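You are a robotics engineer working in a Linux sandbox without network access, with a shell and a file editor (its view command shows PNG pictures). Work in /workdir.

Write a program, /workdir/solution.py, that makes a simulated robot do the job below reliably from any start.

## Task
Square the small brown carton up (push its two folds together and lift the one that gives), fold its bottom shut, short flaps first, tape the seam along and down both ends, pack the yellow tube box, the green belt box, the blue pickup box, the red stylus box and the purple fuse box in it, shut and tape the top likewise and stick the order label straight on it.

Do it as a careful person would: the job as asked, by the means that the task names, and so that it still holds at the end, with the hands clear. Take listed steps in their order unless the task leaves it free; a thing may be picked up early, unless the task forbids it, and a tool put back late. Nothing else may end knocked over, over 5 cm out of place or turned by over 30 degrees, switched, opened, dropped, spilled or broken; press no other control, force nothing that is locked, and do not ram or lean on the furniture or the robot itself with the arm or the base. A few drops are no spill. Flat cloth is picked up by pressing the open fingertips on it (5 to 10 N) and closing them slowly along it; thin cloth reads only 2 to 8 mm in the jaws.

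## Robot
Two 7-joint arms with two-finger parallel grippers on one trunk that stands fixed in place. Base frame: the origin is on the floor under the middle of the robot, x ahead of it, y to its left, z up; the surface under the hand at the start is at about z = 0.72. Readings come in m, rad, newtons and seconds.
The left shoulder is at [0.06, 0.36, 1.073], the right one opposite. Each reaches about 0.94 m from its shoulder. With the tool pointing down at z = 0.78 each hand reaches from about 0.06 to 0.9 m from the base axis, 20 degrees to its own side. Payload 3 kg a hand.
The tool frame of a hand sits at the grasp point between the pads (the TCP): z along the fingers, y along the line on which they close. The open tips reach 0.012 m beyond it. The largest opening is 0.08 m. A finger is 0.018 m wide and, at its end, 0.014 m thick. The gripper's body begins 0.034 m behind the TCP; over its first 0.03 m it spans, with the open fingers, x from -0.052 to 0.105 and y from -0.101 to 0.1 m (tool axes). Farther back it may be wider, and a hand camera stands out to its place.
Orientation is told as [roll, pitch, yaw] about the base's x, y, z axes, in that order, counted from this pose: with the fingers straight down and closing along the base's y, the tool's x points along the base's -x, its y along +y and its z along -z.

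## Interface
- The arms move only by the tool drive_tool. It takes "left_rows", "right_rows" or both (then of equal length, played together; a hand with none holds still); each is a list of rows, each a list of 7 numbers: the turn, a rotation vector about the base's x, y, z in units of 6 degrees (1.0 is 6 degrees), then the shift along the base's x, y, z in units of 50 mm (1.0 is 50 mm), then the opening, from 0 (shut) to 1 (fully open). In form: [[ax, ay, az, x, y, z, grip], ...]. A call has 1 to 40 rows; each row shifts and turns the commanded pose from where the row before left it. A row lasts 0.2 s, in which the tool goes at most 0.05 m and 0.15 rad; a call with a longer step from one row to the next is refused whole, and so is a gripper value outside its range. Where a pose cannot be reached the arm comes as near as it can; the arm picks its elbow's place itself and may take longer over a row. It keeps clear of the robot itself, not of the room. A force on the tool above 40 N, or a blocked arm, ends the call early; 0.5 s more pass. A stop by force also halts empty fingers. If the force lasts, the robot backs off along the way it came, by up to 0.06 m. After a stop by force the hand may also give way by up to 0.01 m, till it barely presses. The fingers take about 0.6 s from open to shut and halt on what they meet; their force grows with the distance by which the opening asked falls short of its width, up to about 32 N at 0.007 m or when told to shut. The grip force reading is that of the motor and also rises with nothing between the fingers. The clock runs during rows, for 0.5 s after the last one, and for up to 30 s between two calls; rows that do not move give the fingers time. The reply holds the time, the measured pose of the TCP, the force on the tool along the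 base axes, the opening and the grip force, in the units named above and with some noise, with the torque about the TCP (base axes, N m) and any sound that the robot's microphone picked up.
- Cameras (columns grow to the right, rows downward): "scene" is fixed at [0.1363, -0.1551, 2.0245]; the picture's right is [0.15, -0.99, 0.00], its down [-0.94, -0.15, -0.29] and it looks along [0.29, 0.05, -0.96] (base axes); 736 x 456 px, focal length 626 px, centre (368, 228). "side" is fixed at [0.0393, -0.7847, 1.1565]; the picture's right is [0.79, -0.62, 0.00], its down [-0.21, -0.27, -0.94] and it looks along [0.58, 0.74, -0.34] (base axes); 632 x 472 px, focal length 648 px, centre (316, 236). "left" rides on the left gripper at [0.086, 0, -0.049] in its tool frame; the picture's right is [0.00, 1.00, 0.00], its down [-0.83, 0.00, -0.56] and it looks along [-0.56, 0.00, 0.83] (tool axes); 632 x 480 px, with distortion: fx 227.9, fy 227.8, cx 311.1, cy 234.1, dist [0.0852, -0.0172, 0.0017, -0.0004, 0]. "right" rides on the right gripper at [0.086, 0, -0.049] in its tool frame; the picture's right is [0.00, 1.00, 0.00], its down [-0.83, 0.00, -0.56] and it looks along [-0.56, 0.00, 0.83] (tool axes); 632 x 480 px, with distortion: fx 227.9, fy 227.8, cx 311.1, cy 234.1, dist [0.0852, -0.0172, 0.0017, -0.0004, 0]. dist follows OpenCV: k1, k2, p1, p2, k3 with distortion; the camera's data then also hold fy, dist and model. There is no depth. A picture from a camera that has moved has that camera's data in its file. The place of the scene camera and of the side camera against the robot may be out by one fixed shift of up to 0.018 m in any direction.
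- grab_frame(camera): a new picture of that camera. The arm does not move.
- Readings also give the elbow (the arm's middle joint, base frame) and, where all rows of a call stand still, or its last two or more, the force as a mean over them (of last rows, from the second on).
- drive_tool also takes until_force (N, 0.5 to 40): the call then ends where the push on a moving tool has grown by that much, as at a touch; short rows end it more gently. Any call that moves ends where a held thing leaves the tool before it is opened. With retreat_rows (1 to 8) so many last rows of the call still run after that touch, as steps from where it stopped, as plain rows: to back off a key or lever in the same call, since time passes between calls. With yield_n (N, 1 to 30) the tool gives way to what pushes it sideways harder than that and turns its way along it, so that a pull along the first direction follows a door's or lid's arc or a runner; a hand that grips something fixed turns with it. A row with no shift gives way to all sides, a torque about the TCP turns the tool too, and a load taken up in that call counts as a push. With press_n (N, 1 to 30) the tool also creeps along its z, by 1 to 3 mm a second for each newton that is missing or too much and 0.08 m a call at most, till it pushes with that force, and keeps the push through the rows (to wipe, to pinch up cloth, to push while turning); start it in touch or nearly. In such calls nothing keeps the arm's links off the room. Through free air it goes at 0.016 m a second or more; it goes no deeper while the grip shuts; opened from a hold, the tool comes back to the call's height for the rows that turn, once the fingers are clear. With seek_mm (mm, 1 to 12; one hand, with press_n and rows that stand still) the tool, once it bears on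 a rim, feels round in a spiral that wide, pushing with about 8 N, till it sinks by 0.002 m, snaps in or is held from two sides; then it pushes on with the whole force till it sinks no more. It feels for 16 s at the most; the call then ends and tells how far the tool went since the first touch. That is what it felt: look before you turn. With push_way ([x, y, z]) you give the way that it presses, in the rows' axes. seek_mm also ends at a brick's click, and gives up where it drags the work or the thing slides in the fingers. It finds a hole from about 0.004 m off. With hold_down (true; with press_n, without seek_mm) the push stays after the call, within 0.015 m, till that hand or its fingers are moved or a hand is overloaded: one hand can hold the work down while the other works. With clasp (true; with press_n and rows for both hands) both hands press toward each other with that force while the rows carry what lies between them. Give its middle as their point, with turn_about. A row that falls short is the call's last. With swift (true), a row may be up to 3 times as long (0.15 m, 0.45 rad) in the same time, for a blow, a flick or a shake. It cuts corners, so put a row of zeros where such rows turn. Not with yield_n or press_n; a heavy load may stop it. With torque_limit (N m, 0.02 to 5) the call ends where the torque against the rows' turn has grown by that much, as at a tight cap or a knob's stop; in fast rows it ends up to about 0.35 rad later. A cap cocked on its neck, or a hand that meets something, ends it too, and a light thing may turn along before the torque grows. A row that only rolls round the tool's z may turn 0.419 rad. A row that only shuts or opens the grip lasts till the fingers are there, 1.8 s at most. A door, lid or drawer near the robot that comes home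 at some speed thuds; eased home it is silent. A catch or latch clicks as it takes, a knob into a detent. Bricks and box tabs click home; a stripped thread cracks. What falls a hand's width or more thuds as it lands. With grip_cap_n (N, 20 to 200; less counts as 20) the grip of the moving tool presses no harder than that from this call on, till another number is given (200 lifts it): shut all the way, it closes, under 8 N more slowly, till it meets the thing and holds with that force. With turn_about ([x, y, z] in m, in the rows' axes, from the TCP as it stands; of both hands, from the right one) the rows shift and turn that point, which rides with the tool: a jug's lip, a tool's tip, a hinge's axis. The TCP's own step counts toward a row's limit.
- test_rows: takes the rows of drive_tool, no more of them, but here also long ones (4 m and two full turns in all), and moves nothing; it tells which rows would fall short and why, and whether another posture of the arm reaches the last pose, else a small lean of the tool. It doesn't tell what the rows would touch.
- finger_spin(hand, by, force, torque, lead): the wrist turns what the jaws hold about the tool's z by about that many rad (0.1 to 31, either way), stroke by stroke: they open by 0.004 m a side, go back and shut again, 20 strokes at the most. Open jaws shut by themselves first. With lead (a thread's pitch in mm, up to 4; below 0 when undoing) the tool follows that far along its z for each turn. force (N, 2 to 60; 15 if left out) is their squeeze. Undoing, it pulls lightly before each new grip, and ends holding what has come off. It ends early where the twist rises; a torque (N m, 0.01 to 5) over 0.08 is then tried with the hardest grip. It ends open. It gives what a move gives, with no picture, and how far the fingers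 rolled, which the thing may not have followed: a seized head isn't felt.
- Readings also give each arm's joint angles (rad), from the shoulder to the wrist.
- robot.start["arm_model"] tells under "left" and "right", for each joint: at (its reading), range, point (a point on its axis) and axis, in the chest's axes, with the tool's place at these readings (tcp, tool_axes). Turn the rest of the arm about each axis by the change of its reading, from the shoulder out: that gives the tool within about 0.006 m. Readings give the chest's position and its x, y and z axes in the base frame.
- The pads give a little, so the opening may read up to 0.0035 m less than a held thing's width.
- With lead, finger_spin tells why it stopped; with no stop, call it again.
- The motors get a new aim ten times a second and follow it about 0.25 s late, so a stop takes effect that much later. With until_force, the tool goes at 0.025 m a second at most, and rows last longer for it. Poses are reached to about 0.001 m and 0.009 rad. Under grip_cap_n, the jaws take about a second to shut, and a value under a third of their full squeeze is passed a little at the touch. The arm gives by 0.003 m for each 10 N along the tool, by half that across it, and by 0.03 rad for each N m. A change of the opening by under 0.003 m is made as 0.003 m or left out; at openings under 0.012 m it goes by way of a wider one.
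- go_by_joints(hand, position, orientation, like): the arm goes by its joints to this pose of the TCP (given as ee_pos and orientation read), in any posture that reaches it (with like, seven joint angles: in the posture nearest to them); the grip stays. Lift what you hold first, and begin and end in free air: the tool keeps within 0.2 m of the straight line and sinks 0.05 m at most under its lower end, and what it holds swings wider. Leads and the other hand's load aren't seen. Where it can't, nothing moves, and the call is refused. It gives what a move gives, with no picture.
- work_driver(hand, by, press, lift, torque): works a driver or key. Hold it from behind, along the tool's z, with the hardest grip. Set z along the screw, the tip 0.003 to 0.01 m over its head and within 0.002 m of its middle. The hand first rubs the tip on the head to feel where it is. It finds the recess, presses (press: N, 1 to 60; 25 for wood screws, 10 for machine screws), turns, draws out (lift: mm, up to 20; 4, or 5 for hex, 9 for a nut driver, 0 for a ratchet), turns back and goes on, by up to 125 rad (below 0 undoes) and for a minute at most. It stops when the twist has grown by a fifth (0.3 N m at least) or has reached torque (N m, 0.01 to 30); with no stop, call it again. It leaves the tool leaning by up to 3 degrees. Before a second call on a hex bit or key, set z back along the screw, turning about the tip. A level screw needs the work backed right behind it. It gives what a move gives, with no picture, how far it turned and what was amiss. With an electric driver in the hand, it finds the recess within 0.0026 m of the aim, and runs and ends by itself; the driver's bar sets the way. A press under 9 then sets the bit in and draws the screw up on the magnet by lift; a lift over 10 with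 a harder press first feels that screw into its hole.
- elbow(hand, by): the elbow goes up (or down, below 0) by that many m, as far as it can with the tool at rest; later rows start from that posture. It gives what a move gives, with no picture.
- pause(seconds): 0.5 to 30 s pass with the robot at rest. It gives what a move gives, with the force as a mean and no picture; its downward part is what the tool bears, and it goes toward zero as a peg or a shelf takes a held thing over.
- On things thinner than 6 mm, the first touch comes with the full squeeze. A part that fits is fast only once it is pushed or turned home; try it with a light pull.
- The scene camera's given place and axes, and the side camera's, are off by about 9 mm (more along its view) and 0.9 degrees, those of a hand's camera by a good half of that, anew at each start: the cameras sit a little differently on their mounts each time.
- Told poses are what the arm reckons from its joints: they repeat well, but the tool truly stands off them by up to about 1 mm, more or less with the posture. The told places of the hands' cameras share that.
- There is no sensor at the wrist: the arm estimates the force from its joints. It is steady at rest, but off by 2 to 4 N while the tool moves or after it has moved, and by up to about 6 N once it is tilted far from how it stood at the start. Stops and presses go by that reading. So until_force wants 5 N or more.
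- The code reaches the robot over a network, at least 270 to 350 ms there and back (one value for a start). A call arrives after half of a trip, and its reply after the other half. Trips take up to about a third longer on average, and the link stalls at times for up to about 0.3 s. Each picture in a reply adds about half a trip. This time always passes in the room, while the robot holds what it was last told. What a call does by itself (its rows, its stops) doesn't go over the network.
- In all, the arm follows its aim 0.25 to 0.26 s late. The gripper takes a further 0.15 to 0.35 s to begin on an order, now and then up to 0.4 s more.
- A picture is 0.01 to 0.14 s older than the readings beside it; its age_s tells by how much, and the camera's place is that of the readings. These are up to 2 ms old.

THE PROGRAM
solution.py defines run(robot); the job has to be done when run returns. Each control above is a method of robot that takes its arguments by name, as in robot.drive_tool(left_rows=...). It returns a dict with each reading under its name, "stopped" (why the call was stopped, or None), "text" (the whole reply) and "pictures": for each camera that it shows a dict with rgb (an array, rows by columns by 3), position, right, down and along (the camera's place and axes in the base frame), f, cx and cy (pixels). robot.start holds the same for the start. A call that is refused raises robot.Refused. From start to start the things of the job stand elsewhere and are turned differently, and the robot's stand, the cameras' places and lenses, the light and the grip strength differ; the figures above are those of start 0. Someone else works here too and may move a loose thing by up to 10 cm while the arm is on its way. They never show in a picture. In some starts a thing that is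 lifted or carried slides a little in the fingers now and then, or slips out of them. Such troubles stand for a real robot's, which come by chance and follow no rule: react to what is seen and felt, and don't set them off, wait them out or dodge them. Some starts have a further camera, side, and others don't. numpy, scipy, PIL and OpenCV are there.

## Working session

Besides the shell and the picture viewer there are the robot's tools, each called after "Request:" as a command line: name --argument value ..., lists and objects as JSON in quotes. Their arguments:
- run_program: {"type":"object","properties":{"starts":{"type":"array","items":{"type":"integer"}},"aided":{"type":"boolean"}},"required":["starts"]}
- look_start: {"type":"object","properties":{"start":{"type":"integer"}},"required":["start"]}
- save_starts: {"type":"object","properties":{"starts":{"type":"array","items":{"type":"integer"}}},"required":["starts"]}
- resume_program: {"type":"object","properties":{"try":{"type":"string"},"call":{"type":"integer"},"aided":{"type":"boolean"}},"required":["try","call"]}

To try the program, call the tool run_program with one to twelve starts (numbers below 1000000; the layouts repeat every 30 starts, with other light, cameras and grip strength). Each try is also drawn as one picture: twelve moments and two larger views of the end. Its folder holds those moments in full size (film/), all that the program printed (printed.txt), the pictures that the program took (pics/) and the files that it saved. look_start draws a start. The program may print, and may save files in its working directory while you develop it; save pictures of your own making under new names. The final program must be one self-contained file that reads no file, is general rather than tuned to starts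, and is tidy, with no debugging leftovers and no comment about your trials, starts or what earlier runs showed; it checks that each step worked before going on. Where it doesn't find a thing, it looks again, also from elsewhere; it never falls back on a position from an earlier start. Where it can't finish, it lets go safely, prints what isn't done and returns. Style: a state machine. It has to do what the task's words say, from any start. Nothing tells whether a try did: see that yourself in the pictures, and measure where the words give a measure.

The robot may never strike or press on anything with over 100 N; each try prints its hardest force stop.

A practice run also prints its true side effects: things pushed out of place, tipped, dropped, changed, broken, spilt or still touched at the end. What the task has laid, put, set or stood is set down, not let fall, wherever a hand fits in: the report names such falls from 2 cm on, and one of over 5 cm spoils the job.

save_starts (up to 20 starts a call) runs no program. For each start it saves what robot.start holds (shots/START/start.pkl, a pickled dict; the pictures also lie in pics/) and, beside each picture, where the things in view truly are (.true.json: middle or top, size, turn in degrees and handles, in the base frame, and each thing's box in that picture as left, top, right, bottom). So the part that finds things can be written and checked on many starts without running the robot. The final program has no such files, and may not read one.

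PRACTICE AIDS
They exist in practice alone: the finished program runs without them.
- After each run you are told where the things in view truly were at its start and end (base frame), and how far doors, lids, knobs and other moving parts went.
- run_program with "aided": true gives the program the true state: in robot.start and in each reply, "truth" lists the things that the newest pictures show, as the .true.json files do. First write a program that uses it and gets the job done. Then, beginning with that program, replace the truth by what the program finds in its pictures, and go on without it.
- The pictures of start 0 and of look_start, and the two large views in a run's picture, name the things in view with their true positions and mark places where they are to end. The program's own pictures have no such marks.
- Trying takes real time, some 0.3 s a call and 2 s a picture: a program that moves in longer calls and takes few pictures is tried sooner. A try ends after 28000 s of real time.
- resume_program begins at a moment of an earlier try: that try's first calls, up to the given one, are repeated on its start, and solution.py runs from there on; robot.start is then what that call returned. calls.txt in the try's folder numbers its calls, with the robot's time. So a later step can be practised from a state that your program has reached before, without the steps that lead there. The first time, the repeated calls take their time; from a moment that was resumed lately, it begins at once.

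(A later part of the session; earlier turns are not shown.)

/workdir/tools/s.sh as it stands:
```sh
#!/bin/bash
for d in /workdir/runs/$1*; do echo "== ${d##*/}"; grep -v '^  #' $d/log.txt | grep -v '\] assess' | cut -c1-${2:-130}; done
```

```bash
cd /workdir && tools/s.sh 103_start4026 170 | head -22; grep -n "yellow" runs/103_start4026/log.txt | cut -c1-260 | head -30; ls runs/103_start4026 runs/103_start4026/film
```

```text
== 103_start4026
[0] survey t=0 None
  see find_box [0.69, 0.83, 0.83, 0.94, 0.4, 0.38, 0.38] 3s ('yellow', [85.2, 8.5, 74.2], 'yaw-70', 'tilt23', 'h0.034', [-2.4, -0.1, 0.0], 112.0, 23)
  see find_box [0.56, 0.72, 0.4, 0.59, 0.35, 0.41, 0.3, 0.36] 8s ('green ', [70.4, 10.6, 74.1], 'yaw91', 'tilt0', 'h0.022', [-0.7, 0.9, 0.0], -90.0, 0)
  see find_box [0.87, 0.88, 0.96] 2s ('blue p', [81.9, 20.2, 74.3], 'yaw23', 'tilt13', 'h0.034', [-0.2, 1.9, -1.9], 20.0, 16)
  see find_box [0.77, 1.0] 1s ('red st', [62.0, 7.0, 74.3], 'yaw-1', 'tilt0', 'h0.026', [-0.4, 0.2, 0.0], -90.0, 0)
  see find_box [0.73, 0.73, 0.73, 0.73, 0.51, 0.5, 0.5, 0.51] 3s ('purple', [55.4, 9.4, 74.1], 'yaw-140', 'tilt0', 'h0.022', [-0.4, 0.8, 0.0], 40.0, 0)
[1] square t=12 lying 0.635 -0.150 y-0.1 s88 [0 0 0 0]
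  see find_carton [0.78] 0s ('lying', 'lying', [0.4, 0.1], [-0.2, 0.7], [0, 0, 0, 0], [0, 0, 0, 0])
[3] stand t=68 lying 0.636 -0.177 y-0.2 s4 [0 0 0 0]
  see find_carton [0.83] 1s ('inverted', 'inverted', [-0.1, -0.0], [-0.7, -0.4], [1, 0, -2, 2], [0, 0, 0, 0])
[5] fold_short t=92 inverted 0.598 -0.119 y93.3 s7 [ 1  0 -2  2]
  see find_carton [0.74] 1s ('inverted', 'inverted', [-0.4, -1.4], [-0.0, -0.1], [62, 62, -3, 4], [62, 62, -2, 0])
[7] fold_long t=111 inverted 0.598 -0.111 y89.0 s3 [62 62 -3  4]
[8] inspect_flaps t=129 inverted 0.598 -0.111 y89.0 s3 [90 90 90 90]
  see find_carton [0.86] 1s ('inverted', 'inverted', [-1.7, 2.5], [0.4, -0.6], [90, 90, 90, 90], [90, 90, 90, 90])
[9] tape t=133 inverted 0.598 -0.109 y88.4 s2 [90 90 90 90]
  see find_gun [0.97, 0.96] 0s ([688.6, -519.5, 774.0], [-0.0, 0.0, 0.2])
  see find_gun_sli [1.0] 0s [0.8, -0.0, -0.6]
[10] inspect_tape t=210 inverted 0.598 -0.109 y88.4 s2 [90 90 90 90]
  see find_carton [0.65] 1s ('inverted', 'inverted', [0.1, -0.6], [-0.0, 0.8], [90, 90, 90, 90], [90, 90, 90, 90])
  see taped [0.43, 0.44, 0.41, 0.38, 0.08, 0.09, 0.08, 0.08, 0.26, 0.22, 0.26, 0.23] 0s True
8:  see find_box [0.69, 0.83, 0.83, 0.94, 0.4, 0.38, 0.38] 3s ('yellow', [85.2, 8.5, 74.2], 'yaw-70', 'tilt23', 'h0.034', [-2.4, -0.1, 0.0], 112.0, 23)
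167:  see find_box [1.0] 0s ('yellow', [92.0, 10.9, 73.7], 'yaw-65', 'tilt0', 'h0.034', [-0.7, 1.5, 0.0], 114.0, 0)
170:  TROUBLE there is no way to take the yellow tube box
183:  TROUBLE there is no way to take the yellow tube box
196:  TROUBLE there is no way to take the yellow tube box
209:  TROUBLE there is no way to take the yellow tube box
222:  TROUBLE there is no way to take the yellow tube box
235:  TROUBLE there is no way to take the yellow tube box
248:  TROUBLE there is no way to take the yellow tube box
261:  TROUBLE there is no way to take the yellow tube box
274:  TROUBLE there is no way to take the yellow tube box
runs/103_start4026:
calls.txt
film
film.png
grabs.pkl
joints.txt
log.txt
pics
printed.txt
solution.py
states.pkl

runs/103_start4026/film:
00_0s.png
01_45s.png
02_67s.png
03_87s.png
04_108s.png
05_137s.png
06_163s.png
07_196s.png
08_233s.png
09_280s.png
10_332s.png
11_366s.png
```

```bash
cd /workdir && cat src/10_arms.py
```

```text
# ---------------------------------------------------------------------------------------- arms

OPEN, SHUT = 0.08, 0.0
FAST, SLOW, GENTLE = 0.24, 0.1, 0.02    # tool speeds in m/s
LIGHT_GRIP, TAPING_GRIP, FULL_GRIP = 20, 30, 200    # limits of the squeeze in newtons
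FINGER_TIP = 0.012                      # beyond the grasp point
FINGER_EDGE = 0.009                     # half a finger's width
ROW_TIME, ROW_TURN, ROWS_PER_CALL = 0.2, 0.145, 40
PLAIN_POSTURE = [0.0, 0.0, 0.0, 2.2, 0.0, 0.9, 0.0]
ELBOW_AHEAD = [1.2, 0.6, 0.2, 2.1, -1.6, 1.3, 0.8]      # for the left hand pointing forward


class Trouble(Exception):
    """A step did not go as it should."""


class OutOfReach(Trouble):
    """An arm could not follow its path."""


@dataclass
class Pose:
    """An aim for one hand, the speed to it, and the time to stay there."""
    p: np.ndarray
    R: np.ndarray
    opening: float = None
    speed: float = FAST
    wait: float = 0.0

    def __add__(self, shift):
        return replace(self, p=self.p + shift)

    def __sub__(self, shift):
        return replace(self, p=self.p - shift)

    def but(self, **changes):
        return replace(self, **changes)

    def back(self, distance):
        """The pose drawn back along the fingers."""
        return self - self.R[:, 2] * distance

    def at_height(self, z):
        return self + Z * (z - self.p[2])


def tip(point, R, opening=None, x=0.0, y=0.0, **how):
    """The pose that puts the spot (x, y) of the fingertips' plane on a point."""
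    return Pose(point - R @ vec(x, y, FINGER_TIP), R, opening, **how)


def downward(camera_side, lean=0):
    """Axes of a hand that points down and leans toward the side on which its camera is."""
    s, c = sincos(lean)
    return frame(-Z * c - camera_side * s, camera_side)


def heading(hand, R):
    """The turn of a hand about the vertical, counted the way its wrist can go."""
    middle = -60 if hand == "left" else 60
    return middle + wrap(bearing(-R[:, 0]) - middle)


class Arms:
    """Drives the hands through lists of poses and keeps the latest readings."""

    def __init__(self, robot):
        self.robot = robot
        self.reading = dict(robot.start)
        self.aim = {}
        self.heard = ""         # the sounds during the last move
        for hand in HANDS:
            self.aim[hand] = self.pose(hand).but(opening=self.width(hand))

    def pose(self, hand):
        R = Rotation.from_euler("xyz", self.reading[hand + "_orientation"]).as_matrix()
        return Pose(vec(*self.reading[hand + "_ee_pos"]), R @ downward(-X))

    def width(self, hand):
        return self.reading[hand + "_gripper_width"]

    def force(self, hand):
        return vec(*self.reading[hand + "_wrist_force"])

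    def holds(self, hand):
        """Whether a hand that was told to shut has something between its fingers."""
        return self.aim[hand].opening == SHUT and self.width(hand) > 0.0015

    def settle(self, *hands):
        """Count the next rows from the measured pose; only for hands that touch nothing."""
        for hand in hands:
            self.aim[hand] = self.pose(hand).but(opening=self.aim[hand].opening)

    def move(self, left=None, right=None, **options):
        """Play the paths side by side; None in a path keeps that hand where it is.

        Returns True if a touch asked for by until_force ended the move.
        """
        paths = {hand: path for hand, path in zip(HANDS, (left, right)) if path}
        rows, goal = self._rows(paths)
        self.heard = ""
        for first in range(0, len(rows[next(iter(paths))]), ROWS_PER_CALL):
            last = first + ROWS_PER_CALL
            part = {hand + "_rows": rows[hand][first:last] for hand in paths}
            reply = self._call(self.robot.drive_tool, **part, **options)
            missed = "out of reach" in reply["text"] and any(
                np.linalg.norm(self.aim[hand].p + np.sum(rows[hand][:last], axis=0)[3:6] * 0.05
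                               - self.pose(hand).p) > 0.008 for hand in paths)
            if reply["stopped"] or missed:
                for hand in paths:
                    squeezing = self.reading[hand + "_grasp_force"] > 5
                    self.aim[hand].opening = SHUT if squeezing else self.width(hand)
                self.settle(*paths)
                if "until_force" in options and "as was asked" in str(reply["stopped"]):
                    return True
                raise Trouble(reply["stopped"]) if reply["stopped"] else OutOfReach(
                    "a pose was out of reach")
        self.aim.update(goal)
        return False

    def travel(self, left=None, right=None, elbow_swing=0.35):
        """Take empty hands through free air, and leave their arms in a plain posture."""
        poses = {hand: pose for hand, pose in zip(HANDS, (left, right)) if pose}
        with suppress(OutOfReach):
            self.move(**{hand: [pose] for hand, pose in poses.items()})
        for hand, pose in poses.items():
            joints = self.reading[hand + "_joint angles"]
            wound = abs(joints[2]) > elbow_swing or abs(joints[4]) > 1.5 or joints[5] < 0.1
            if wound or np.linalg.norm(self.pose(hand).p - pose.p) > 0.01:
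                try:
                    self.unwind(hand, pose)
                except OutOfReach:      # too cramped here: do it in the open space at the side
                    aside = vec(0.5, 0.4 if hand == "left" else -0.4, 1.1)
                    with suppress(OutOfReach):
                        self.move(**{hand: [Pose(aside, self.aim[hand].R)]})
                    self.unwind(hand, Pose(aside, downward(-X)))
                    self.move(**{hand: [pose]})
        self.settle(*poses)

    def hold_down(self, force):
        """Let the left hand press down on what it touches, till it is moved again."""
        self.move([self.aim["left"].but(wait=0.8)], press_n=force, push_way=[0, 0, -1],
                  hold_down=True)

    def reaches(self, hand, path):
        """Whether the hand can follow a path from where it is."""
        rows = self._rows({hand: path})[0][hand][:ROWS_PER_CALL]
        try:
            return "every row is in reach" in self.robot.test_rows(**{hand + "_rows": rows})["text"]
        except self.robot.Refused:
            return False

    def unwind(self, hand, pose, like=PLAIN_POSTURE):
        """Go through free air to a pose, with the joints as near as can be to given angles."""
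        angles = Rotation.from_matrix(pose.R @ downward(-X).T).as_euler("xyz")
        reply = self._call(self.robot.go_by_joints, hand=hand, position=pose.p.tolist(),
                           orientation=angles.tolist(), like=like)
        self.settle(hand)
        if reply["stopped"]:
            raise Trouble(reply["stopped"])

    def lift_elbow(self, hand, height):
        """Swing an elbow up to a height, as far as it goes, while the hand stays where it is."""
        by = height - self.reading[hand + "_elbow"][2]
        if by > 0.03:
            with suppress(OutOfReach):
                self._call(self.robot.elbow, hand=hand, by=by)

    def _call(self, control, **arguments):
        try:
            reply = control(**arguments)
        except self.robot.Refused as refusal:
            raise OutOfReach(f"a move was refused: {refusal}") from refusal
        self.reading.update(reply)
        self.heard += "".join(line for line in reply["text"].splitlines()
                              if line.startswith("heard"))
        return reply

    def _rows(self, paths):
        """The rows for some paths, and the aims at which they end."""
        now = {hand: self.aim[hand] for hand in paths}
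        rows = {hand: [] for hand in paths}
        for goals in itertools.zip_longest(*paths.values()):
            legs = {hand: Leg(hand, now[hand], goal or now[hand].but(wait=0))
                    for hand, goal in zip(paths, goals)}
            count = max(leg.count for leg in legs.values())
            still = round(max(leg.goal.wait for leg in legs.values()) / ROW_TIME)
            for hand, leg in legs.items():
                rows[hand] += leg.rows(count, still)
                now[hand] = leg.goal.but(speed=FAST, wait=0)
        return rows, now


class Leg:
    """The straight way of one hand from a pose to the next."""

    def __init__(self, hand, start, goal):
        self.start = start
        self.goal = goal if goal.opening is not None else goal.but(opening=start.opening)
        self.shift = goal.p - start.p
        self.swing = np.zeros(3)
        if max(start.R[2, 2], goal.R[2, 2]) < -0.7:
            swing = heading(hand, goal.R) - heading(hand, start.R)
            if abs(swing) > 120:        # the shortest turn may be one that the wrist cannot make
                self.swing = Z * math.radians(swing)
        self.rest = rotvec(turn(-self.swing) @ goal.R @ start.R.T)
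        angle = np.linalg.norm(self.swing + self.rest)
        self.count = max(1, math.ceil(np.linalg.norm(self.shift) / (goal.speed * ROW_TIME) - 1e-6),
                         math.ceil(angle / ROW_TURN))

    def rows(self, count, still):
        grip = float(np.clip(self.goal.opening / OPEN, 0, 1))
        turned = [turn(self.swing * f) @ turn(self.rest * f) for f in np.linspace(0, 1, count + 1)]
        shift = (self.shift / count / 0.05).tolist()
        rows = [(np.degrees(rotvec(b @ a.T)) / 6).round(9).tolist() + shift + [grip]
                for a, b in zip(turned, turned[1:])]
        return rows + [[0.0] * 6 + [grip]] * still
```

```bash
cd /workdir && sed -n 150,185p runs/103_start4026/log.txt | cut -c1-330; python3 tools/mont.py 2>&1 | head -5; cat tools/mont.py | head -20
```

```text
  #87 ~ le[1.0,-1.0,-1.4][0.2,-0.5,0.2] re[-1.3,0.1,0.5][0.1,-0.2,-0.0] G0
  #88 t265 go_by l[0.6049,0.0301,1.02]F[1,-1,-1]w0.08  C[0.611,-0.19,0.775]y179t90 btf0 bw93 ftf0 ltf0 lw87 rtf0 rw87
  see find_carton [0.83] 1s ('upright', 'upright', [1.1, 0.3], [0.5, 0.4], [1, 1, 3, -1], [0, 0, 0, 0])
[15] spread t=265 upright 0.610 -0.121 y89.5 s-2 [ 1  1  3 -1]
  #91 t276 drive l[0.5911,0.0042,0.8222]F[1,-1,0]w0.0 r[0.5881,-0.2458,0.8219]F[0,1,0]w0.0  C[0.611,-0.19,0.775]y179t90 bbf90 btf-100 bw93 fbf90 ftf-101 rtf0 rw87
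  #92 t278 drive l[0.5908,-0.0061,0.9655]F[1,0,-2]w0.0 r[0.589,-0.2342,0.9656]F[1,0,0]w0.0  C[0.611,-0.19,0.775]y179t90 bbf90 btf-82 bw93 fbf90 ftf-82 ltf0 rtf0 rw87
  #92 ~ le[-0.0,1.2,-0.3][-0.2,-0.2,-0.2] re[0.1,-0.5,-0.2][-0.1,-0.1,0.2] G19
[16] assess t=278 upright 0.610 -0.121 y89.5 s-2 [  1   1 -85 -85]
  #93 t280 drive l[0.6115,0.029,1.0206]F[1,-2,-1]w0.08 r[0.6081,-0.2713,1.0196]F[0,-1,-1]w0.08  C[0.611,-0.19,0.775]y179t90 btf-82 bw93 ftf-82 ltf0 lw87 rtf0 rw87
  #93 ~ le[0.4,-0.3,0.6][-0.2,-0.3,-0.2] re[-0.5,-0.6,-0.4][-0.1,-0.1,0.1] G0
  #94 t281 go_by l[0.6103,0.0295,1.0201]F[0,-1,-1]w0.08  C[0.611,-0.19,0.775]y179t90 btf-82 bw93 ftf-82 ltf0 lw87 rtf0 rw87
  see find_carton [0.87] 1s ('upright', 'upright', [0.5, -0.4], [0.6, -0.2], [1, 1, -84, -82], [0, 0, -82, -82])
[17] pack t=281 upright 0.609 -0.121 y89.6 s-3 [  1   1 -84 -82]
  #97 t285 drive r[0.6077,-0.3728,1.02]F[0,1,0]w0.08  C[0.611,-0.19,0.775]y179t90 btf-82 bw93 ftf-82 ltf0 lw87 rtf0 rw87
  #97 ~ re[0.3,-1.5,0.0][-0.1,0.3,0.3] G0
  #99 t289 drive l[0.8098,0.1485,0.8321]F[2,-1,0]w0.0569  C[0.611,-0.19,0.775]y179t90 btf-82 bw93 ftf-82 lbf90 ltf0 lw87
  #99 ~ le[0.3,0.2,-0.1][0.1,-0.0,0.1] G0
  see find_box [1.0] 0s ('yellow', [92.0, 10.9, 73.7], 'yaw-65', 'tilt0', 'h0.034', [-0.7, 1.5, 0.0], 114.0, 0)
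  #101 t291 drive l[0.8099,0.1486,0.9496]F[1,-1,-1]w0.0569  C[0.611,-0.19,0.775]y179t90 btf-82 bw93 ftf-82 ltf0 lw87 rtf0
  #101 ~ le[0.4,0.3,-0.4][0.0,0.1,0.2] G0
  TROUBLE there is no way to take the yellow tube box
  #102 t294 drive l[0.8102,0.1483,1.0605]F[0,-1,-1]w0.067  C[0.611,-0.19,0.775]y179t90 btf-82 fbf90 ftf-82 ltf0 rtf0
  #102 ~ le[0.7,0.0,0.5][-0.2,0.0,0.2] G0
  #103 t295 drive r[0.6079,-0.3724,1.02]F[0,-2,0]w0.08  C[0.611,-0.19,0.775]y179t90 btf-82 fbf90 ftf-82 ltf0 rtf0
  #103 ~ re[0.5,-1.1,0.0][-0.2,0.3,0.2] G0
[18] assess t=295 upright 0.609 -0.121 y89.6 s-3 [  1   1 -84 -82]
  #104 t297 drive l[0.6103,0.0288,1.0204]F[1,-1,0]w0.08 r[0.6076,-0.2711,1.0196]F[0,-2,1]w0.08  C[0.611,-0.19,0.775]y179t90 btf-82 bw93 ftf-82 ltf0 lw87 rtf0 rw87
  #104 ~ le[-0.0,0.1,0.4][0.2,-0.0,-0.2] re[-0.5,0.2,-0.4][-0.0,0.0,-0.1] G0
  #105 t298 go_by l[0.6103,0.0292,1.0205]F[0,-2,0]w0.08  C[0.611,-0.19,0.775]y179t90 btf-82 bw93 ftf-82 ltf0 lw87 rtf0 rw87
  see find_carton [0.87] 1s ('upright', 'upright', [0.2, 0.1], [0.5, -0.3], [1, 0, -84, -83], [0, 0, -82, -82])
[19] pack t=298 upright 0.609 -0.121 y89.5 s-3 [  1   0 -84 -83]
  #108 t301 drive r[0.6068,-0.3714,1.0197]F[0,-1,0]w0.08  C[0.611,-0.19,0.775]y179t90 btf-82 bw93 ftf-82 ltf0 lw87 rtf0 rw87
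  #108 ~ re[-0.1,-0.6,-0.3][0.1,-0.1,-0.3] G0
  TROUBLE there is no way to take the yellow tube box
  #109 t303 drive l[0.6104,0.0293,1.0202]F[0,-2,1]w0.08  C[0.611,-0.19,0.775]y179t90 btf-82 bw93 ftf-82 ltf0 lw87 rtf0 rw87
  #109 ~ le[0.1,0.1,-0.3][-0.0,-0.0,-0.1] G0
Traceback (most recent call last):
  File "/workdir/tools/mont.py", line 14, in <module>
    mont(sys.argv[4:],sys.argv[1],int(sys.argv[2]),float(sys.argv[3]))
                      ~~~~~~~~^^^
IndexError: list index out of range
import sys, cv2, numpy as np
def mont(files, out, cols=3, scale=1.0, labels=True):
    ims=[cv2.imread(f) if isinstance(f,str) else f for f in files]
    h=max(i.shape[0] for i in ims); w=max(i.shape[1] for i in ims)
    rows=(len(ims)+cols-1)//cols
    M=np.zeros((rows*h,cols*w,3),np.uint8)
    for k,i in enumerate(ims):
        i=i.copy()
        if labels and isinstance(files[k],str): cv2.putText(i,files[k][-40:],(5,15),0,0.5,(0,255,255),1)
        M[(k//cols)*h:(k//cols)*h+i.shape[0],(k%cols)*w:(k%cols)*w+i.shape[1]]=i
    if scale!=1: M=cv2.resize(M,None,fx=scale,fy=scale,interpolation=cv2.INTER_AREA if scale<1 else cv2.INTER_CUBIC)
    cv2.imwrite(out,M)
if __name__=='__main__':
    mont(sys.argv[4:],sys.argv[1],int(sys.argv[2]),float(sys.argv[3]))
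```

```bash
cd /workdir && export OMP_NUM_THREADS=1 && sed -n 1,133p src/20_things.py
```

```text
# -------------------------------------------------------------------------------------- things

LENGTH, WIDTH, HEIGHT = 0.2, 0.135, 0.086   # of the carton, between its creases
CARD, FLAP = 0.0035, 0.068
LONG_HINGE, SHORT_HINGE = 0.069, 0.102      # the flaps' hinges, from the carton's middle
SHORT_DROP = 0.004                          # the short flaps hinge lower than the long ones
FOLDED = 70                                 # a flap that is seen beyond this angle is shut
SQUARE = 14                                 # a carton with no more skew than this is square
ALL_SHUT = (90, 90, 90, 90)

# How the carton's own axes (across the seam, along it, toward the end in work) lie at yaw 0.
POSTURES = {"lying": rot(Y, -90), "inverted": np.eye(3), "on end": rot(X, -90),
            "upright": np.eye(3)}


@dataclass
class Carton:
    """The carton as last seen. Flat, it is a lying carton with a skew of nearly 90 degrees.

    The flaps are those of the end in work, in the order near, far, left, right: 0 is straight
    up, 90 shut and -90 spread outward.
    """
    posture: str
    x: float
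    y: float
    yaw: float
    skew: float = 0.0
    flaps: tuple = (0.0, 0.0, 0.0, 0.0)

    @property
    def R(self):
        return rot(Z, self.yaw) @ POSTURES[self.posture]

    @property
    def middle(self):
        above_board = {"lying": CARD + WIDTH / 2 * sincos(self.skew)[1],
                       "inverted": FLAP + HEIGHT / 2 + 0.0005,
                       "on end": LENGTH / 2 + CARD + 0.0005,
                       "upright": HEIGHT / 2 + 0.002}[self.posture]
        return vec(self.x, self.y, BOARD_TOP + above_board)

    @property
    def left(self):
        return azimuth(self.yaw + (90 if self.posture == "lying" else 0))

    @property
    def near(self):
        return np.cross(Z, self.left)

    @property
    def rim(self):
        """Height of the long flaps' hinges while the carton stands."""
        return self.middle[2] + HEIGHT / 2

    def point(self, left=0.0, near=0.0, up=0.0):
        """A point counted from the middle of the rim."""
        return vec(self.x, self.y, self.rim + up) + self.left * left + self.near * near

    @property
    def right_fold(self):
        """The spot on the board under the right fold of the lying carton."""
        span = LENGTH + WIDTH * sincos(self.skew)[0]
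        return vec(self.x, self.y, BOARD_TOP) - self.left * span / 2

    def panels(self):
        """Walls and flaps, as blocks."""
        s, c = sincos(self.skew)
        slant, middle, R = vec(c, -s, 0), self.middle, self.R
        below = 0.0 if self.posture in ("lying", "inverted") else 90.0
        blocks = []
        for k, angle in enumerate(self.flaps):
            side = 1 - 2 * (k % 2)
            if k < 2:
                crease, outward = Y * LENGTH / 2, np.cross(Z, slant)
                span, half_height = WIDTH, HEIGHT / 2 - SHORT_DROP
            else:
                crease, outward, span, half_height = slant * WIDTH / 2, X, LENGTH, HEIGHT / 2
            outward = outward * side
            wall, along = crease * side + outward * CARD / 2, np.cross(Z, outward)
            blocks.append(Block(middle + R @ wall, R @ frame(Z, along),
                                vec(span + CARD, CARD, 2 * half_height)))
            for end, bend in ((1, angle), (-1, below)):
                s, c = sincos(bend)
                way = Z * end * c - outward * s
                centre = wall + Z * end * half_height + way * FLAP / 2
                blocks.append(Block(middle + R @ centre, R @ frame(way, along),
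                                    vec(span - CARD, CARD, FLAP)))
        return blocks


@dataclass
class Item:
    """A box to pack and its place in the carton."""
    colour: tuple       # its hue, how far off that may be, and the least saturation
    size: tuple         # along the seam, across it and upward when packed
    near: float         # its middle, along the seam
    left: float         # and across it
    base: float = 0.0   # height of the box that it lies on

    def lies_flat(self, box):
        return abs(box.size[2] - self.size[2]) < 0.002


RED = (7, 16, 0.45)
ITEMS = {
    "yellow tube box": Item((83, 11, 0.6), (0.085, 0.034, 0.034), -0.050, 0.008),
    "green belt box": Item((141, 16, 0.44), (0.075, 0.045, 0.022), -0.050, 0.008, base=0.034),
    "blue pickup box": Item((232, 30, 0.22), (0.048, 0.048, 0.034), 0.057, 0.004),
    "red stylus box": Item(RED, (0.030, 0.036, 0.026), 0.012, -0.012),
    "purple fuse box": Item((302, 24, 0.22), (0.055, 0.030, 0.022), 0.057, 0.004, base=0.034),
}
GUN_HEIGHT = 0.044      # of the tape gun's own frame, just above its handle, where it lies
HUB = vec(-0.065, -0.026, 0.01)             # in that frame
ROLL_CORE = vec(0.0637, -0.027, -0.0145)    # in the tool's axes while the right hand holds the gun
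ROLLER = vec(0.17, 0.0345, 0.01)            # the middle of its axle, likewise
LABEL_SIZE = vec(0.09, 0.06, 0.0004)
BOARD_SIZE = vec(0.33, 0.78, BOARD_TOP - TABLE_TOP)


def gun_parts(gun):
    """The red hub and handle of the tape gun, given its frame."""
    return [Disc(gun.point(*HUB), gun.R, vec(0.0714, 0.0714, 0)),
            gun.part((0.063, 0.0005, -0.014), (0.122, 0.021, 0.024))]


def furniture(board):
    """The fixed things that a hand has to keep off, given the frame of the board's top."""
    return [Block(board.point(0, 0, -0.005), board.R, BOARD_SIZE),
            Block(board.point(0.2, 0, -0.03), board.R, vec(0.84, 1.3, 0.04)),            # table
            Block(board.point(0.101, -0.208, 0.0375), board.R, vec(0.118, 0.12, 0.075)),  # feeder
            Block(board.point(0.275, 0, 0.121), board.R @ rot(Y, 35), vec(0.012, 0.42, 0.32))]
```

```bash
cd /workdir && cat dev/resume.py; cat dev/h_resume.py | head -30; cat dev/ed.py
```

```text
"""resume.py RUNDIR INDEX [state] -> dev/h_resume.py and the call number"""
import sys,pickle,base64,glob,re
d=glob.glob('/workdir/runs/'+sys.argv[1]+'*')[0]; S=pickle.load(open(d+'/states.pkl','rb'))[int(sys.argv[2])]
if len(sys.argv)>3: S['state']=sys.argv[3]
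open('/workdir/dev/h_resume.py','w').write("\nRESUME=%r\n"%base64.b64encode(pickle.dumps(S)))
L=open(d+'/calls.txt').read().strip().split('\n')
last=int(re.findall(r'\d+',L[-1])[0]); total=max(int(x) for x in re.findall(r'#(\d+)',open(d+'/log.txt').read()))
print(d,S['state'],'n',S['n'],'t',S['t']); print(*[l[:100] for l in L if re.search(r'\b%s'%re.escape('%.1f'%S['t'])[:-1],l)],sep='\n')

RESUME=b'gASVqxwAAAAAAAB9lCiMAW6USxeMAXSUR0BOpmZmZmZmjAVzdGF0ZZSMBWNsZWFylIwDYWltlH2UKIwEbGVmdJSMBFBvc2WUfZQojAFwlIwWbnVtcHkuX2NvcmUubXVsdGlhcnJheZSMDF9yZWNvbnN0cnVjdJSTlIwFbnVtcHmUjAduZGFycmF5lJOUSwCFlEMBYpSHlFKUKEsBSwOFlGgOjAVkdHlwZZSTlIwCZjiUiYiHlFKUKEsDjAE8lE5OTkr/////Sv////9LAHSUYolDGMpUwaikTuQ/YTJVMCqpM7/y0k1iEFjvP5R0lGKMAVKUaA1oEEsAhZRoEoeUUpQoSwFLA0sDhpRoGolDSIB+5H2p82A/wghF5Pn/7z8A0FthjFpUP7zI+XyCDO4/AAn3XovWWL+q40MKeQHWv0Kku/BsAda/gKfk0STFXj+gaspUgwzuv5R0lGKMB29wZW5pbmeURz+0euFHrhR7jAVzcGVlZJRHP864UeuFHriMBHdhaXSURwAAAAAAAAAAdYaUjAVyaWdodJRoCH2UKGgKaA1oEEsAhZRoEoeUUpQoSwFLA4WUaBqJQxj4wmSqYFTkPyJseHqlLNO/toR80LNZ7z+UdJRiaB9oDWgQSwCFlGgSh5RSlChLAUsDSwOGlGgaiUNIAPg5ir8hKT9v1uAM/P/vvwDAUht/pF8/ITNUfQ4g7r8AVEEeWNs+P3TkP6mWldU/yFGgz5eV1b+AVDkPJNlev7JD+pQKIO6/lHSUYmgmRz+0euFHrhR7aCdHP864UeuFHrhoKEcAAAAAAAAAAHWGlHWMBGV5ZXOUfZQojAZtb3VudHOUfZQoaAdoDWgQSwCFlGgSh5RSlChLAUsGhZRoGolDMP3wAAqBu20/rfl9JyBKWj+92/nPdJlNv8egd9w82nK/BAy6BReFbb+UyTsYEbdsv5R0lGJoKmgNaBBLAIWUaBKHlFKUKEsBSwaFlGgaiUMw4NJ3yj+KYj88xSJ1vtBUvzxOhlfX3lM/7xqU3r5Ecb+rt48M68B2P5aBAggFU2G/lHSUYnWMBWNhc3RzlH2UKGgHaA1oEEsAhZRoEoeUUpQoSwFLAoWUaBqJQxAAAAAA6XibPwAAAMACN7Q/lHSUYmgqaA1oEEsAhZRoEoeUUpQoSwFLAoWUaBqJQxAAAACAVL2yPwAAAADj0ro/lHSUYnV1jAV0cnV0aJR9lCiMEnNtYWxsIGJyb3duIGNhcnRvbpR9lCiMBG5hbWWUjBJzbWFsbCBicm93biBjYXJ0b26UjAZjZW50cmWUXZQoRz/kUeuFHrhSR7+0/fO2RaHLRz/nbItDlYEGZYwEc2l6ZZRdlChHP8mZmZmZmZpHP7YEGJN0vGpHP3BiTdLxqfxljAN5YXeUR8BWgAAAAAAAjAR0aWx0lEsAjApmb290X3RvcF96lF2UKEc/51wo9cKPXEc/53S8an7522WMBHNlZW6USxd1jA95ZWxsb3cgdHViZSBib3iUfZQoaFuMD3llbGxvdyB0dWJlIGJveJRoXV2UKEc/6987ZFocrEc/sOVgQYk3TEc/55WBBiTdL2VoX12UKEc/tcKPXCj1w0c/oWhysCDEnEc/oWhysCDEnGVoYUdAWgAAAAAAAGhiS1poY12UKEc/5wo9cKPXCkc/6CDEm6XjVGVoZUsXdYwZc21hbGwgYnJvd24gY2FydG9uIGluc2lkZZR9lChoW4wZc21hbGwgYnJvd24gY2FydG9uIGluc2lkZZSMA3RvcJRdlChHP+Mi0OVgQYlHv7U/fO2RaHNHP+mhysCDEm9laF9dlChHP8gQYk3S8apHP7987ZFocrBlaGFHwFaAAAAAAABoZUsXdYwOZ3JlZW4gYmVsdCBib3iUfZQoaFuMDmdyZWVuIGJlbHQgYm94lGhdXZQoRz/mj1wo9cKPRz+64UeuFHrhRz/ntkWhysCDZWhfXZQoRz+zMzMzMzMzRz+nCj1wo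9cKRz+WhysCDEm6ZWhhR8BWgAAAAAAAaGJLAGhjXZQoRz/nXCj1wo9cRz/oEGJN0vGqZWhlSxd1jA9ibHVlIHBpY2t1cCBib3iUfZQoaFuMD2JsdWUgcGlja3VwIGJveJRoXV2UKEc/6jU/fO2RaEc/yZmZmZmZmkc/59cKPXCj12VoX12UKEc/qJN0vGp++kc/qJN0vGp++kc/oWhysCDEnGVoYUdANAAAAAAAAGhiSxBoY12UKEc/5wo9cKPXCkc/6KPXCj1wpGVoZUsXdYwOcmVkIHN0eWx1cyBib3iUfZQoaFuMDnJlZCBzdHlsdXMgYm94lGhdXZQoRz/j1wo9cKPXRz+x64UeuFHsRz/nxqfvnbItZWhfXZQoRz+ibpeNT987Rz+euFHrhR64Rz+an752yLQ5ZWhhR8BWgAAAAAAAaGJLAGhjXZQoRz/nXCj1wo9cRz/oMSbpeNT+ZWhlSxd1jA9wdXJwbGUgZnVzZSBib3iUfZQoaFuMD3B1cnBsZSBmdXNlIGJveJRoXV2UKEc/4bpeNT987kc/t87ZFocrAkc/57ZFocrAg2VoX12UKEc/rCj1wo9cKUc/nrhR64UeuEc/locrAgxJumVoYUdARAAAAAAAAGhiSwBoY12UKEc/51wo9cKPXEc/6BBiTdLxqmVoZUsXdYwLb3JkZXIgbGFiZWyUfZQoaFuMC29yZGVyIGxhYmVslGhdXZQoRz/nItDlYEGJR7/aHKwIMSbpRz/pwo9cKPXDZWhfXZQoRz+uuFHrhR64Rz+3Cj1wo9cKRwAAAAAAAAAAZWhhR8BWgAAAAAAAaGJLAGhjXZQoRz/pul41P3zuRz/pysCDEm6YZWhlSxd1jCRzbWFsbCBicm93biBjYXJ0b24gcmlnaHQgYm90dG9tIGZsYXCUfZQoaFuMJHNtYWxsIGJyb3duIGNhcnRvbiByaWdodCBib3R0b20gZmxhcJRoXV2UKEc/4fO2RaHKwUe/0AAAAAAAAEc/53ztkWhysGWMB2hhbmRsZXOUXZRdlChHP+EeuFHrhR9Hv81P3ztkWh1HP+d0vGp++dtlYYwFbW92ZXOUjAV0dXJuc5SMBGF4aXOUXZQoRwAAAAAAAAAARz/wAAAAAAAAR7+euFHrhR64ZYwFcGl2b3SUXZQoRz/jEm6XjU/fR7/QAAAAAAAARz/nfO2RaHKwZYwDbm93lEeAAAAAAAAAAIwJc2h1dF9vcGVulF2UKEdAVoAAAAAAAEcAAAAAAAAAAGVoZUsXdYwjc21hbGwgYnJvd24gY2FydG9uIGJhY2sgYm90dG9tIGZsYXCUfZQojARuYW1llIwjc21hbGwgYnJvd24gY2FydG9uIGJhY2sgYm90dG9tIGZsYXCUjAZjZW50cmWUXZQoRz/h0vGp++dtR7/LxqfvnbItRz/nrhR64UeuZYwHaGFuZGxlc5RdlF2UKEc/4P3ztkWhy0e/0AAAAAAAAEc/564UeuFHrmVhjAVtb3Zlc5SMBXR1cm5zlIwEYXhpc5RdlChHAAAAAAAAAABHv/AAAAAAAABHAAAAAAAAAABljAVwaXZvdJRdlChHP+LxqfvnbItHv8vGp++dsi1HP+euFHrhR65ljANub3eURwAAAAAAAAAAjAlzaHV0X29wZW6UXZQoR0BWgAAAAAAARwAAAAAAAAAAZWhlSxJ1jBxzbWFsbCBicm93biBjYXJ0b24gYmFjayB3YWxslH2UKGhbjBxzbWFsbCBicm93biBjYXJ0b24gYmFjayB3YWxslGhdXZQoRz/kUeuFHrhSR7/LxqfvnbItRz/nrhR64UeuZWiXjAV0dXJuc5RomV2UKEe/8AAAAAAAAEcAAAAAAAAAAEcAAAAAAAAAAGVom12UKEc/5FHrhR64Uke/1Em6XjU/fUc/552yLQ5WBGVonUdAZkAAAAAAAGieXZQoR0BWgAAAAAAARwAAAAAAAAAAZWhlSxd1jAxsYWJlbCBmZWVkZXKUfZQojARuYW1llIwMbGFiZWwgZmVlZGVylIwGY2VudHJllF2UKEc/6FocrAgxJ0e/2hysCDEm6Uc/6ItDlYEGJWWMBHNpemWUXZQoRz++uFHrhR64Rz++NT987ZFoRz+zMzMzMzMzZYwDeWF3lEfAVoAAAAAAAIwEdGlsdJRLAIwKZm9vdF90b3BfepRdlChHP+dcKPXCj1xHP+nCj1wo9cNlaGVLE3WMIHNtYWxsIGJyb3duIGNhcnRvbiBiYWNrIHRvcCBmbGFwlH2UKGhbjCBzbWFsbCBicm93biBjYXJ0b24gYmFjayB0b3AgZmxhcJRoXV2UKEc/5tDlYEGJN0e/y8an752yLUc/564UeuFHrmVolF2UXZQoRz/npeNT987ZR7/Lx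qfvnbItRz/nrhR64UeuZWFol4wFdHVybnOUaJldlChHAAAAAAAAAABHP/AAAAAAAABHAAAAAAAAAABlaJtdlChHP+WyLQ5WBBlHv8vGp++dsi1HP+euFHrhR65laJ1HAAAAAAAAAABonl2UKEdAVoAAAAAAAEcAAAAAAAAAAGVoZUsXdYwRcGFja2luZyBqb2IgYm9hcmSUfZQojARuYW1llIwRcGFja2luZyBqb2IgYm9hcmSUjAZjZW50cmWUXZQoRz/lHrhR64UfR7/JmZmZmZmaRz/nMzMzMzMzZYwEc2l6ZZRdlChHP+j1wo9cKPZHP9UeuFHrhR9HP4R64UeuFHtljAN5YXeUR8BWgAAAAAAAjAR0aWx0lEsAjApmb290X3RvcF96lF2UKEc/5wo9cKPXCkc/51wo9cKPXGVoZUsDdYwMcmVkIHRhcGUgZ3VulH2UKGi8jAxyZWQgdGFwZSBndW6UaL5dlChHP+Um6XjU/fRHv+EeuFHrhR9HP+hJul41P31laMBdlChHP9Ol41P3ztlHP8AAAAAAAABHP62yLQ5WBBllaMJHQGaAAAAAAABow0sAaMRdlChHP+dcKPXCj1xHP+k3S8an755ljAdoYW5kbGVzlF2UXZQoRz/oKPXCj1wpR7/gk3S8an76Rz/oSbpeNT99ZWFoZUsTdYwkc21hbGwgYnJvd24gY2FydG9uIGZyb250IGJvdHRvbSBmbGFwlH2UKIwEbmFtZZSMJHNtYWxsIGJyb3duIGNhcnRvbiBmcm9udCBib3R0b20gZmxhcJSMBmNlbnRyZZRdlChHP+HS8an7521Hv7T987ZFoctHP+dsi0OVgQZljAdoYW5kbGVzlF2UXZQoRz/g/fO2RaHLR7+pmZmZmZmaRz/nbItDlYEGZWGMBW1vdmVzlIwFdHVybnOUjARheGlzlF2UKEcAAAAAAAAAAEc/8AAAAAAAAEcAAAAAAAAAAGWMBXBpdm90lF2UKEc/4vGp++dsi0e/tP3ztkWhy0c/52yLQ5WBBmWMA25vd5RHAAAAAAAAAACMCXNodXRfb3BlbpRdlChHQFaAAAAAAABHAAAAAAAAAABlaGVLC3WMI3NtYWxsIGJyb3duIGNhcnRvbiBsZWZ0IGJvdHRvbSBmbGFwlH2UKGhbjCNzbWFsbCBicm93biBjYXJ0b24gbGVmdCBib3R0b20gZmxhcJRoXV2UKEc/4fO2RaHKwUe/qZmZmZmZmkc/552yLQ5WBGVolF2UXZQoRz/hHrhR64UfR7+yLQ5WBBiTRz/npeNT987ZZWFol4wFdHVybnOUaJldlChHAAAAAAAAAABHv/AAAAAAAABHP564UeuFHrhlaJtdlChHP+MSbpeNT99Hv6mZmZmZmZpHP+edsi0OVgRlaJ1HAAAAAAAAAABonl2UKEdAVoAAAAAAAEcAAAAAAAAAAGVoZUsXdYwcc21hbGwgYnJvd24gY2FydG9uIGxlZnQgd2FsbJR9lChoW4wcc21hbGwgYnJvd24gY2FydG9uIGxlZnQgd2FsbJRoXV2UKEc/5FHrhR64Uke/qZmZmZmZmkc/552yLQ5WBGVol4wFdHVybnOUaJldlChHv/AAAAAAAABHAAAAAAAAAABHAAAAAAAAAABlaJtdlChHP+RR64UeuFJHv73ztkWhysFHP+el41P3ztllaJ1HQAAAAAAAAABonl2UKEdAVoAAAAAAAEcAAAAAAAAAAGVoZUsXdYwgc21hbGwgYnJvd24gY2FydG9uIGxlZnQgdG9wIGZsYXCUfZQoaFuMIHNtYWxsIGJyb3duIGNhcnRvbiBsZWZ0IHRvcCBmbGFwlGhdXZQoRz/msCDEm6XjR7+pmZmZmZmaRz/nnbItDlYEZWiUXZRdlChHP+eFHrhR64VHv6mZmZmZmZpHP+edsi0OVgRlYWiXjAV0dXJuc5RomV2UKEcAAAAAAAAAAEc/8AAAAAAAAEe/nrhR64UeuGVom12UKEc/5ZFocrAgxUe/qZmZmZmZmkc/552yLQ5WBGVonUcAAAAAAAAAAGieXZQoR0BWgAAAAAAARwAAAAAAAAAAZWhlSxd1jB1zbWFsbCBicm93biBjYXJ0b24gcmlnaHQgd2FsbJR9lChoW4wdc21hbGwgYnJvd24gY2FydG9uIHJpZ2h0IHdhbGyUaF1dlChHP+RR64UeuFJHv9AAAAAAAABHP+d87ZFocrBlaJeMBXR1cm5zlGiZXZQoR7/wAAAAAAAARwAAAAAAAAAARwAAAAAAAAAAZWibXZQoRz/kUeuFHrhSR7/HS8an752yRz/ndLxqfvnbZWidR0AAAAAAAAAAaJ5dlChHQFaAAAAAAABHAAAAAAAAAABlaGVLF3WMIXNtYWxsI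GJyb3duIGNhcnRvbiByaWdodCB0b3AgZmxhcJR9lChoW4whc21hbGwgYnJvd24gY2FydG9uIHJpZ2h0IHRvcCBmbGFwlGhdXZQoRz/msCDEm6XjR7/QAAAAAAAARz/nfO2RaHKwZWiUXZRdlChHP+eFHrhR64VHv9AAAAAAAABHP+d87ZFocrBlYWiXjAV0dXJuc5RomV2UKEcAAAAAAAAAAEe/8AAAAAAAAEc/nrhR64UeuGVom12UKEc/5ZFocrAgxUe/0AAAAAAAAEc/53ztkWhysGVonUeAAAAAAAAAAGieXZQoR0BWgAAAAAAARwAAAAAAAAAAZWhlSxd1jCFzbWFsbCBicm93biBjYXJ0b24gZnJvbnQgdG9wIGZsYXCUfZQoaLyMIXNtYWxsIGJyb3duIGNhcnRvbiBmcm9udCB0b3AgZmxhcJRovl2UKEc/5tDlYEGJN0e/tT987ZFoc0c/52yLQ5WBBmVo4l2UXZQoRz/npeNT987ZR7+1P3ztkWhzRz/nbItDlYEGZWGMBW1vdmVzlIwFdHVybnOUjARheGlzlF2UKEcAAAAAAAAAAEe/8AAAAAAAAEcAAAAAAAAAAGWMBXBpdm90lF2UKEc/5bItDlYEGUe/tP3ztkWhy0c/52yLQ5WBBmWMA25vd5RHAAAAAAAAAACMCXNodXRfb3BlbpRdlChHQFaAAAAAAABHAAAAAAAAAABlaGVLE3V1jAVib2FyZJSMBUJsb2NrlH2UKGgKaA1oEEsAhZRoEoeUUpQoSwFLA4WUaBeMAmY4lImIh5RSlChLA2gbTk5OSv////9K/////0sAdJRiiUMYl7ZklAoW5T++yW9TGH3Jv1yPwvUoXOc/lHSUYmgfaA1oEEsAhZRoEoeUUpQoSwFLA0sDhpRqPQEAAIlDSAtUT+z8/+8/KjdBwdgQXL8AAAAAAAAAACo3QcHYEFw/C1RP7Pz/7z8AAAAAAAAAAAAAAAAAAAAAAAAAAAAAAAAAAAAAAADwP5R0lGKMBHNpemWUTnWGlIwGY2FydG9ulIwGQ2FydG9ulH2UKIwHcG9zdHVyZZSMBWx5aW5nlIwBeJRoC4wGc2NhbGFylJOUaBeMAmY4lImIh5RSlChLA2gbTk5OSv////9K/////0sAdJRiQwgkQWWcJVLkP5SGlFKUjAF5lGpQAQAAalMBAABDCNh27Xb7PMO/lIaUUpSMA3lhd5RqUAEAAGpTAQAAQwgLI3XU/9vDP5SGlFKUjARza2V3lGpQAQAAalMBAABDCNWeFBX40FVAlIaUUpSMBWZsYXBzlChqUAEAAGpTAQAAQwhdIAqlSwaEv5SGlFKUalABAABqUwEAAEMIDOwz/yC7aj+UhpRSlGpQAQAAalMBAABDCDB2ocrVC3M/lIaUUpRqUAEAAGpTAQAAQwiEGft66SWKP5SGlFKUdJR1hpSMBWJveGVzlH2UKIwPeWVsbG93IHR1YmUgYm94lE6MDmdyZWVuIGJlbHQgYm94lIwFQmxvY2uUfZQoaApoDWgQSwCFlGgSh5RSlChLAUsDhZRoF4wCZjiUiYiHlFKUKEsDaBtOTk5K/////0r/////SwB0lGKJQxhPCWOiOormP8ky96q2LLs/VDnKPkq25z+UdJRiaB9oDWgQSwCFlGgSh5RSlChLAUsDSwOGlGp/AQAAiUNIXCzTNvo9hb+Em7Uwj//vv/z79PzKeVo+4Jq1MI//7z86IdM2+j2Fv5lCBSl+7ok+eMEdJFnlib64Ow8tRaBcPlX//////+8/lHSUYowEc2l6ZZRoDWgQSwCFlGgSh5RSlChLAUsDhZRqfwEAAIlDGDMzMzMzM7M/CtejcD0Kpz+6SQwCK4eWP5R0lGJ1hpSMD2JsdWUgcGlja3VwIGJveJRqdwEAAH2UKGgKaA1oEEsAhZRoEoeUUpQoSwFLA4WUan8BAACJQxjddYYRYTXqPxQKVWCv+ck/JEDmZo7K5z+UdJRiaB9oDWgQSwCFlGgSh5RSlChLAUsDSwOGlGp/AQAAiUNI/T3lT8O02r/55303ihTtv64CDcsmR3g/+EihjPU17D+68k/HIM7Zv6JFARDUac8/nD0MHcI9zL+XhINy4o27P5mfPgFSBe8/lHSUYmqJAQAAaA1oEEsAhZRoEoeUUpQoSwFLA4WUan8BAACJQxj6fmq8dJOoP/p+arx0k6g/nMQgsHJooT+UdJRidYaUjA5yZWQgc3R5bHVzIGJveJRqdwEAAH2UKGgKaA1oEEsAhZRoEoeUUpQoSwFLA4WUan8BAACJQxjaq9caTNTjP7boQ+1YIbI/rD9XY63G5z+UdJRiaB9oDWgQSwCFlGgSh5RSlChLAUsDSwOGlGp/AQAAiUNI8VAU9SX57z9Or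ckzr++kP2BvUdjCWUa+l6zJM6/vpL/AUBT1JfnvPxNNBLN6MXw+I3fqBAaOTz7HvDRMMg58vs7//////+8/lHSUYmqJAQAAaA1oEEsAhZRoEoeUUpQoSwFLA4WUan8BAACJQxi4HoXrUbiePzvfT42XbqI/ObTIdr6fmj+UdJRidYaUjA9wdXJwbGUgZnVzZSBib3iUancBAAB9lChoCmgNaBBLAIWUaBKHlFKUKEsBSwOFlGp/AQAAiUMYYo1GkUu54T9yOJC5tSK4Pxk4yj5Ktuc/lHSUYmgfaA1oEEsAhZRoEoeUUpQoSwFLA0sDhpRqfwEAAIlDSJZeOecTdOi/SCoHJvej5D+AcD9VDi8RvkcqByb3o+S/lV455xN06L9ifDfCPFpTPoLuSCzqUkc+QCxlGnD2Tj79///////vP5R0lGJqiQEAAGgNaBBLAIWUaBKHlFKUKEsBSwOFlGp/AQAAiUMYKVyPwvUorD+4HoXrUbieP7pJDAIrh5Y/lHSUYnWGlHWMBGRvbmWUj5SMCGd1bl9ob21llE6MCWd1bl9zbGlkZZROjAZzdHJpcHOUfZSMCWluc3BlY3RlZJSPlHUu'
def sub(f,a,b,n=1):
    f='/workdir/'+f; s=open(f).read(); assert s.count(a)>=1,(f,a); assert n!=1 or s.count(a)==1,(f,a,s.count(a)); open(f,'w').write(s.replace(a,b))
def between(f,a,b,new):
    f='/workdir/'+f; s=open(f).read(); i=s.index(a); j=s.index(b,i) if b else len(s); open(f,'w').write(s[:i]+new+s[j:])
E,J,P,A,T,G='src/30_eyes.py','src/60_job.py','src/50_paths.py','src/10_arms.py','src/20_things.py','src/40_grasps.py'
```

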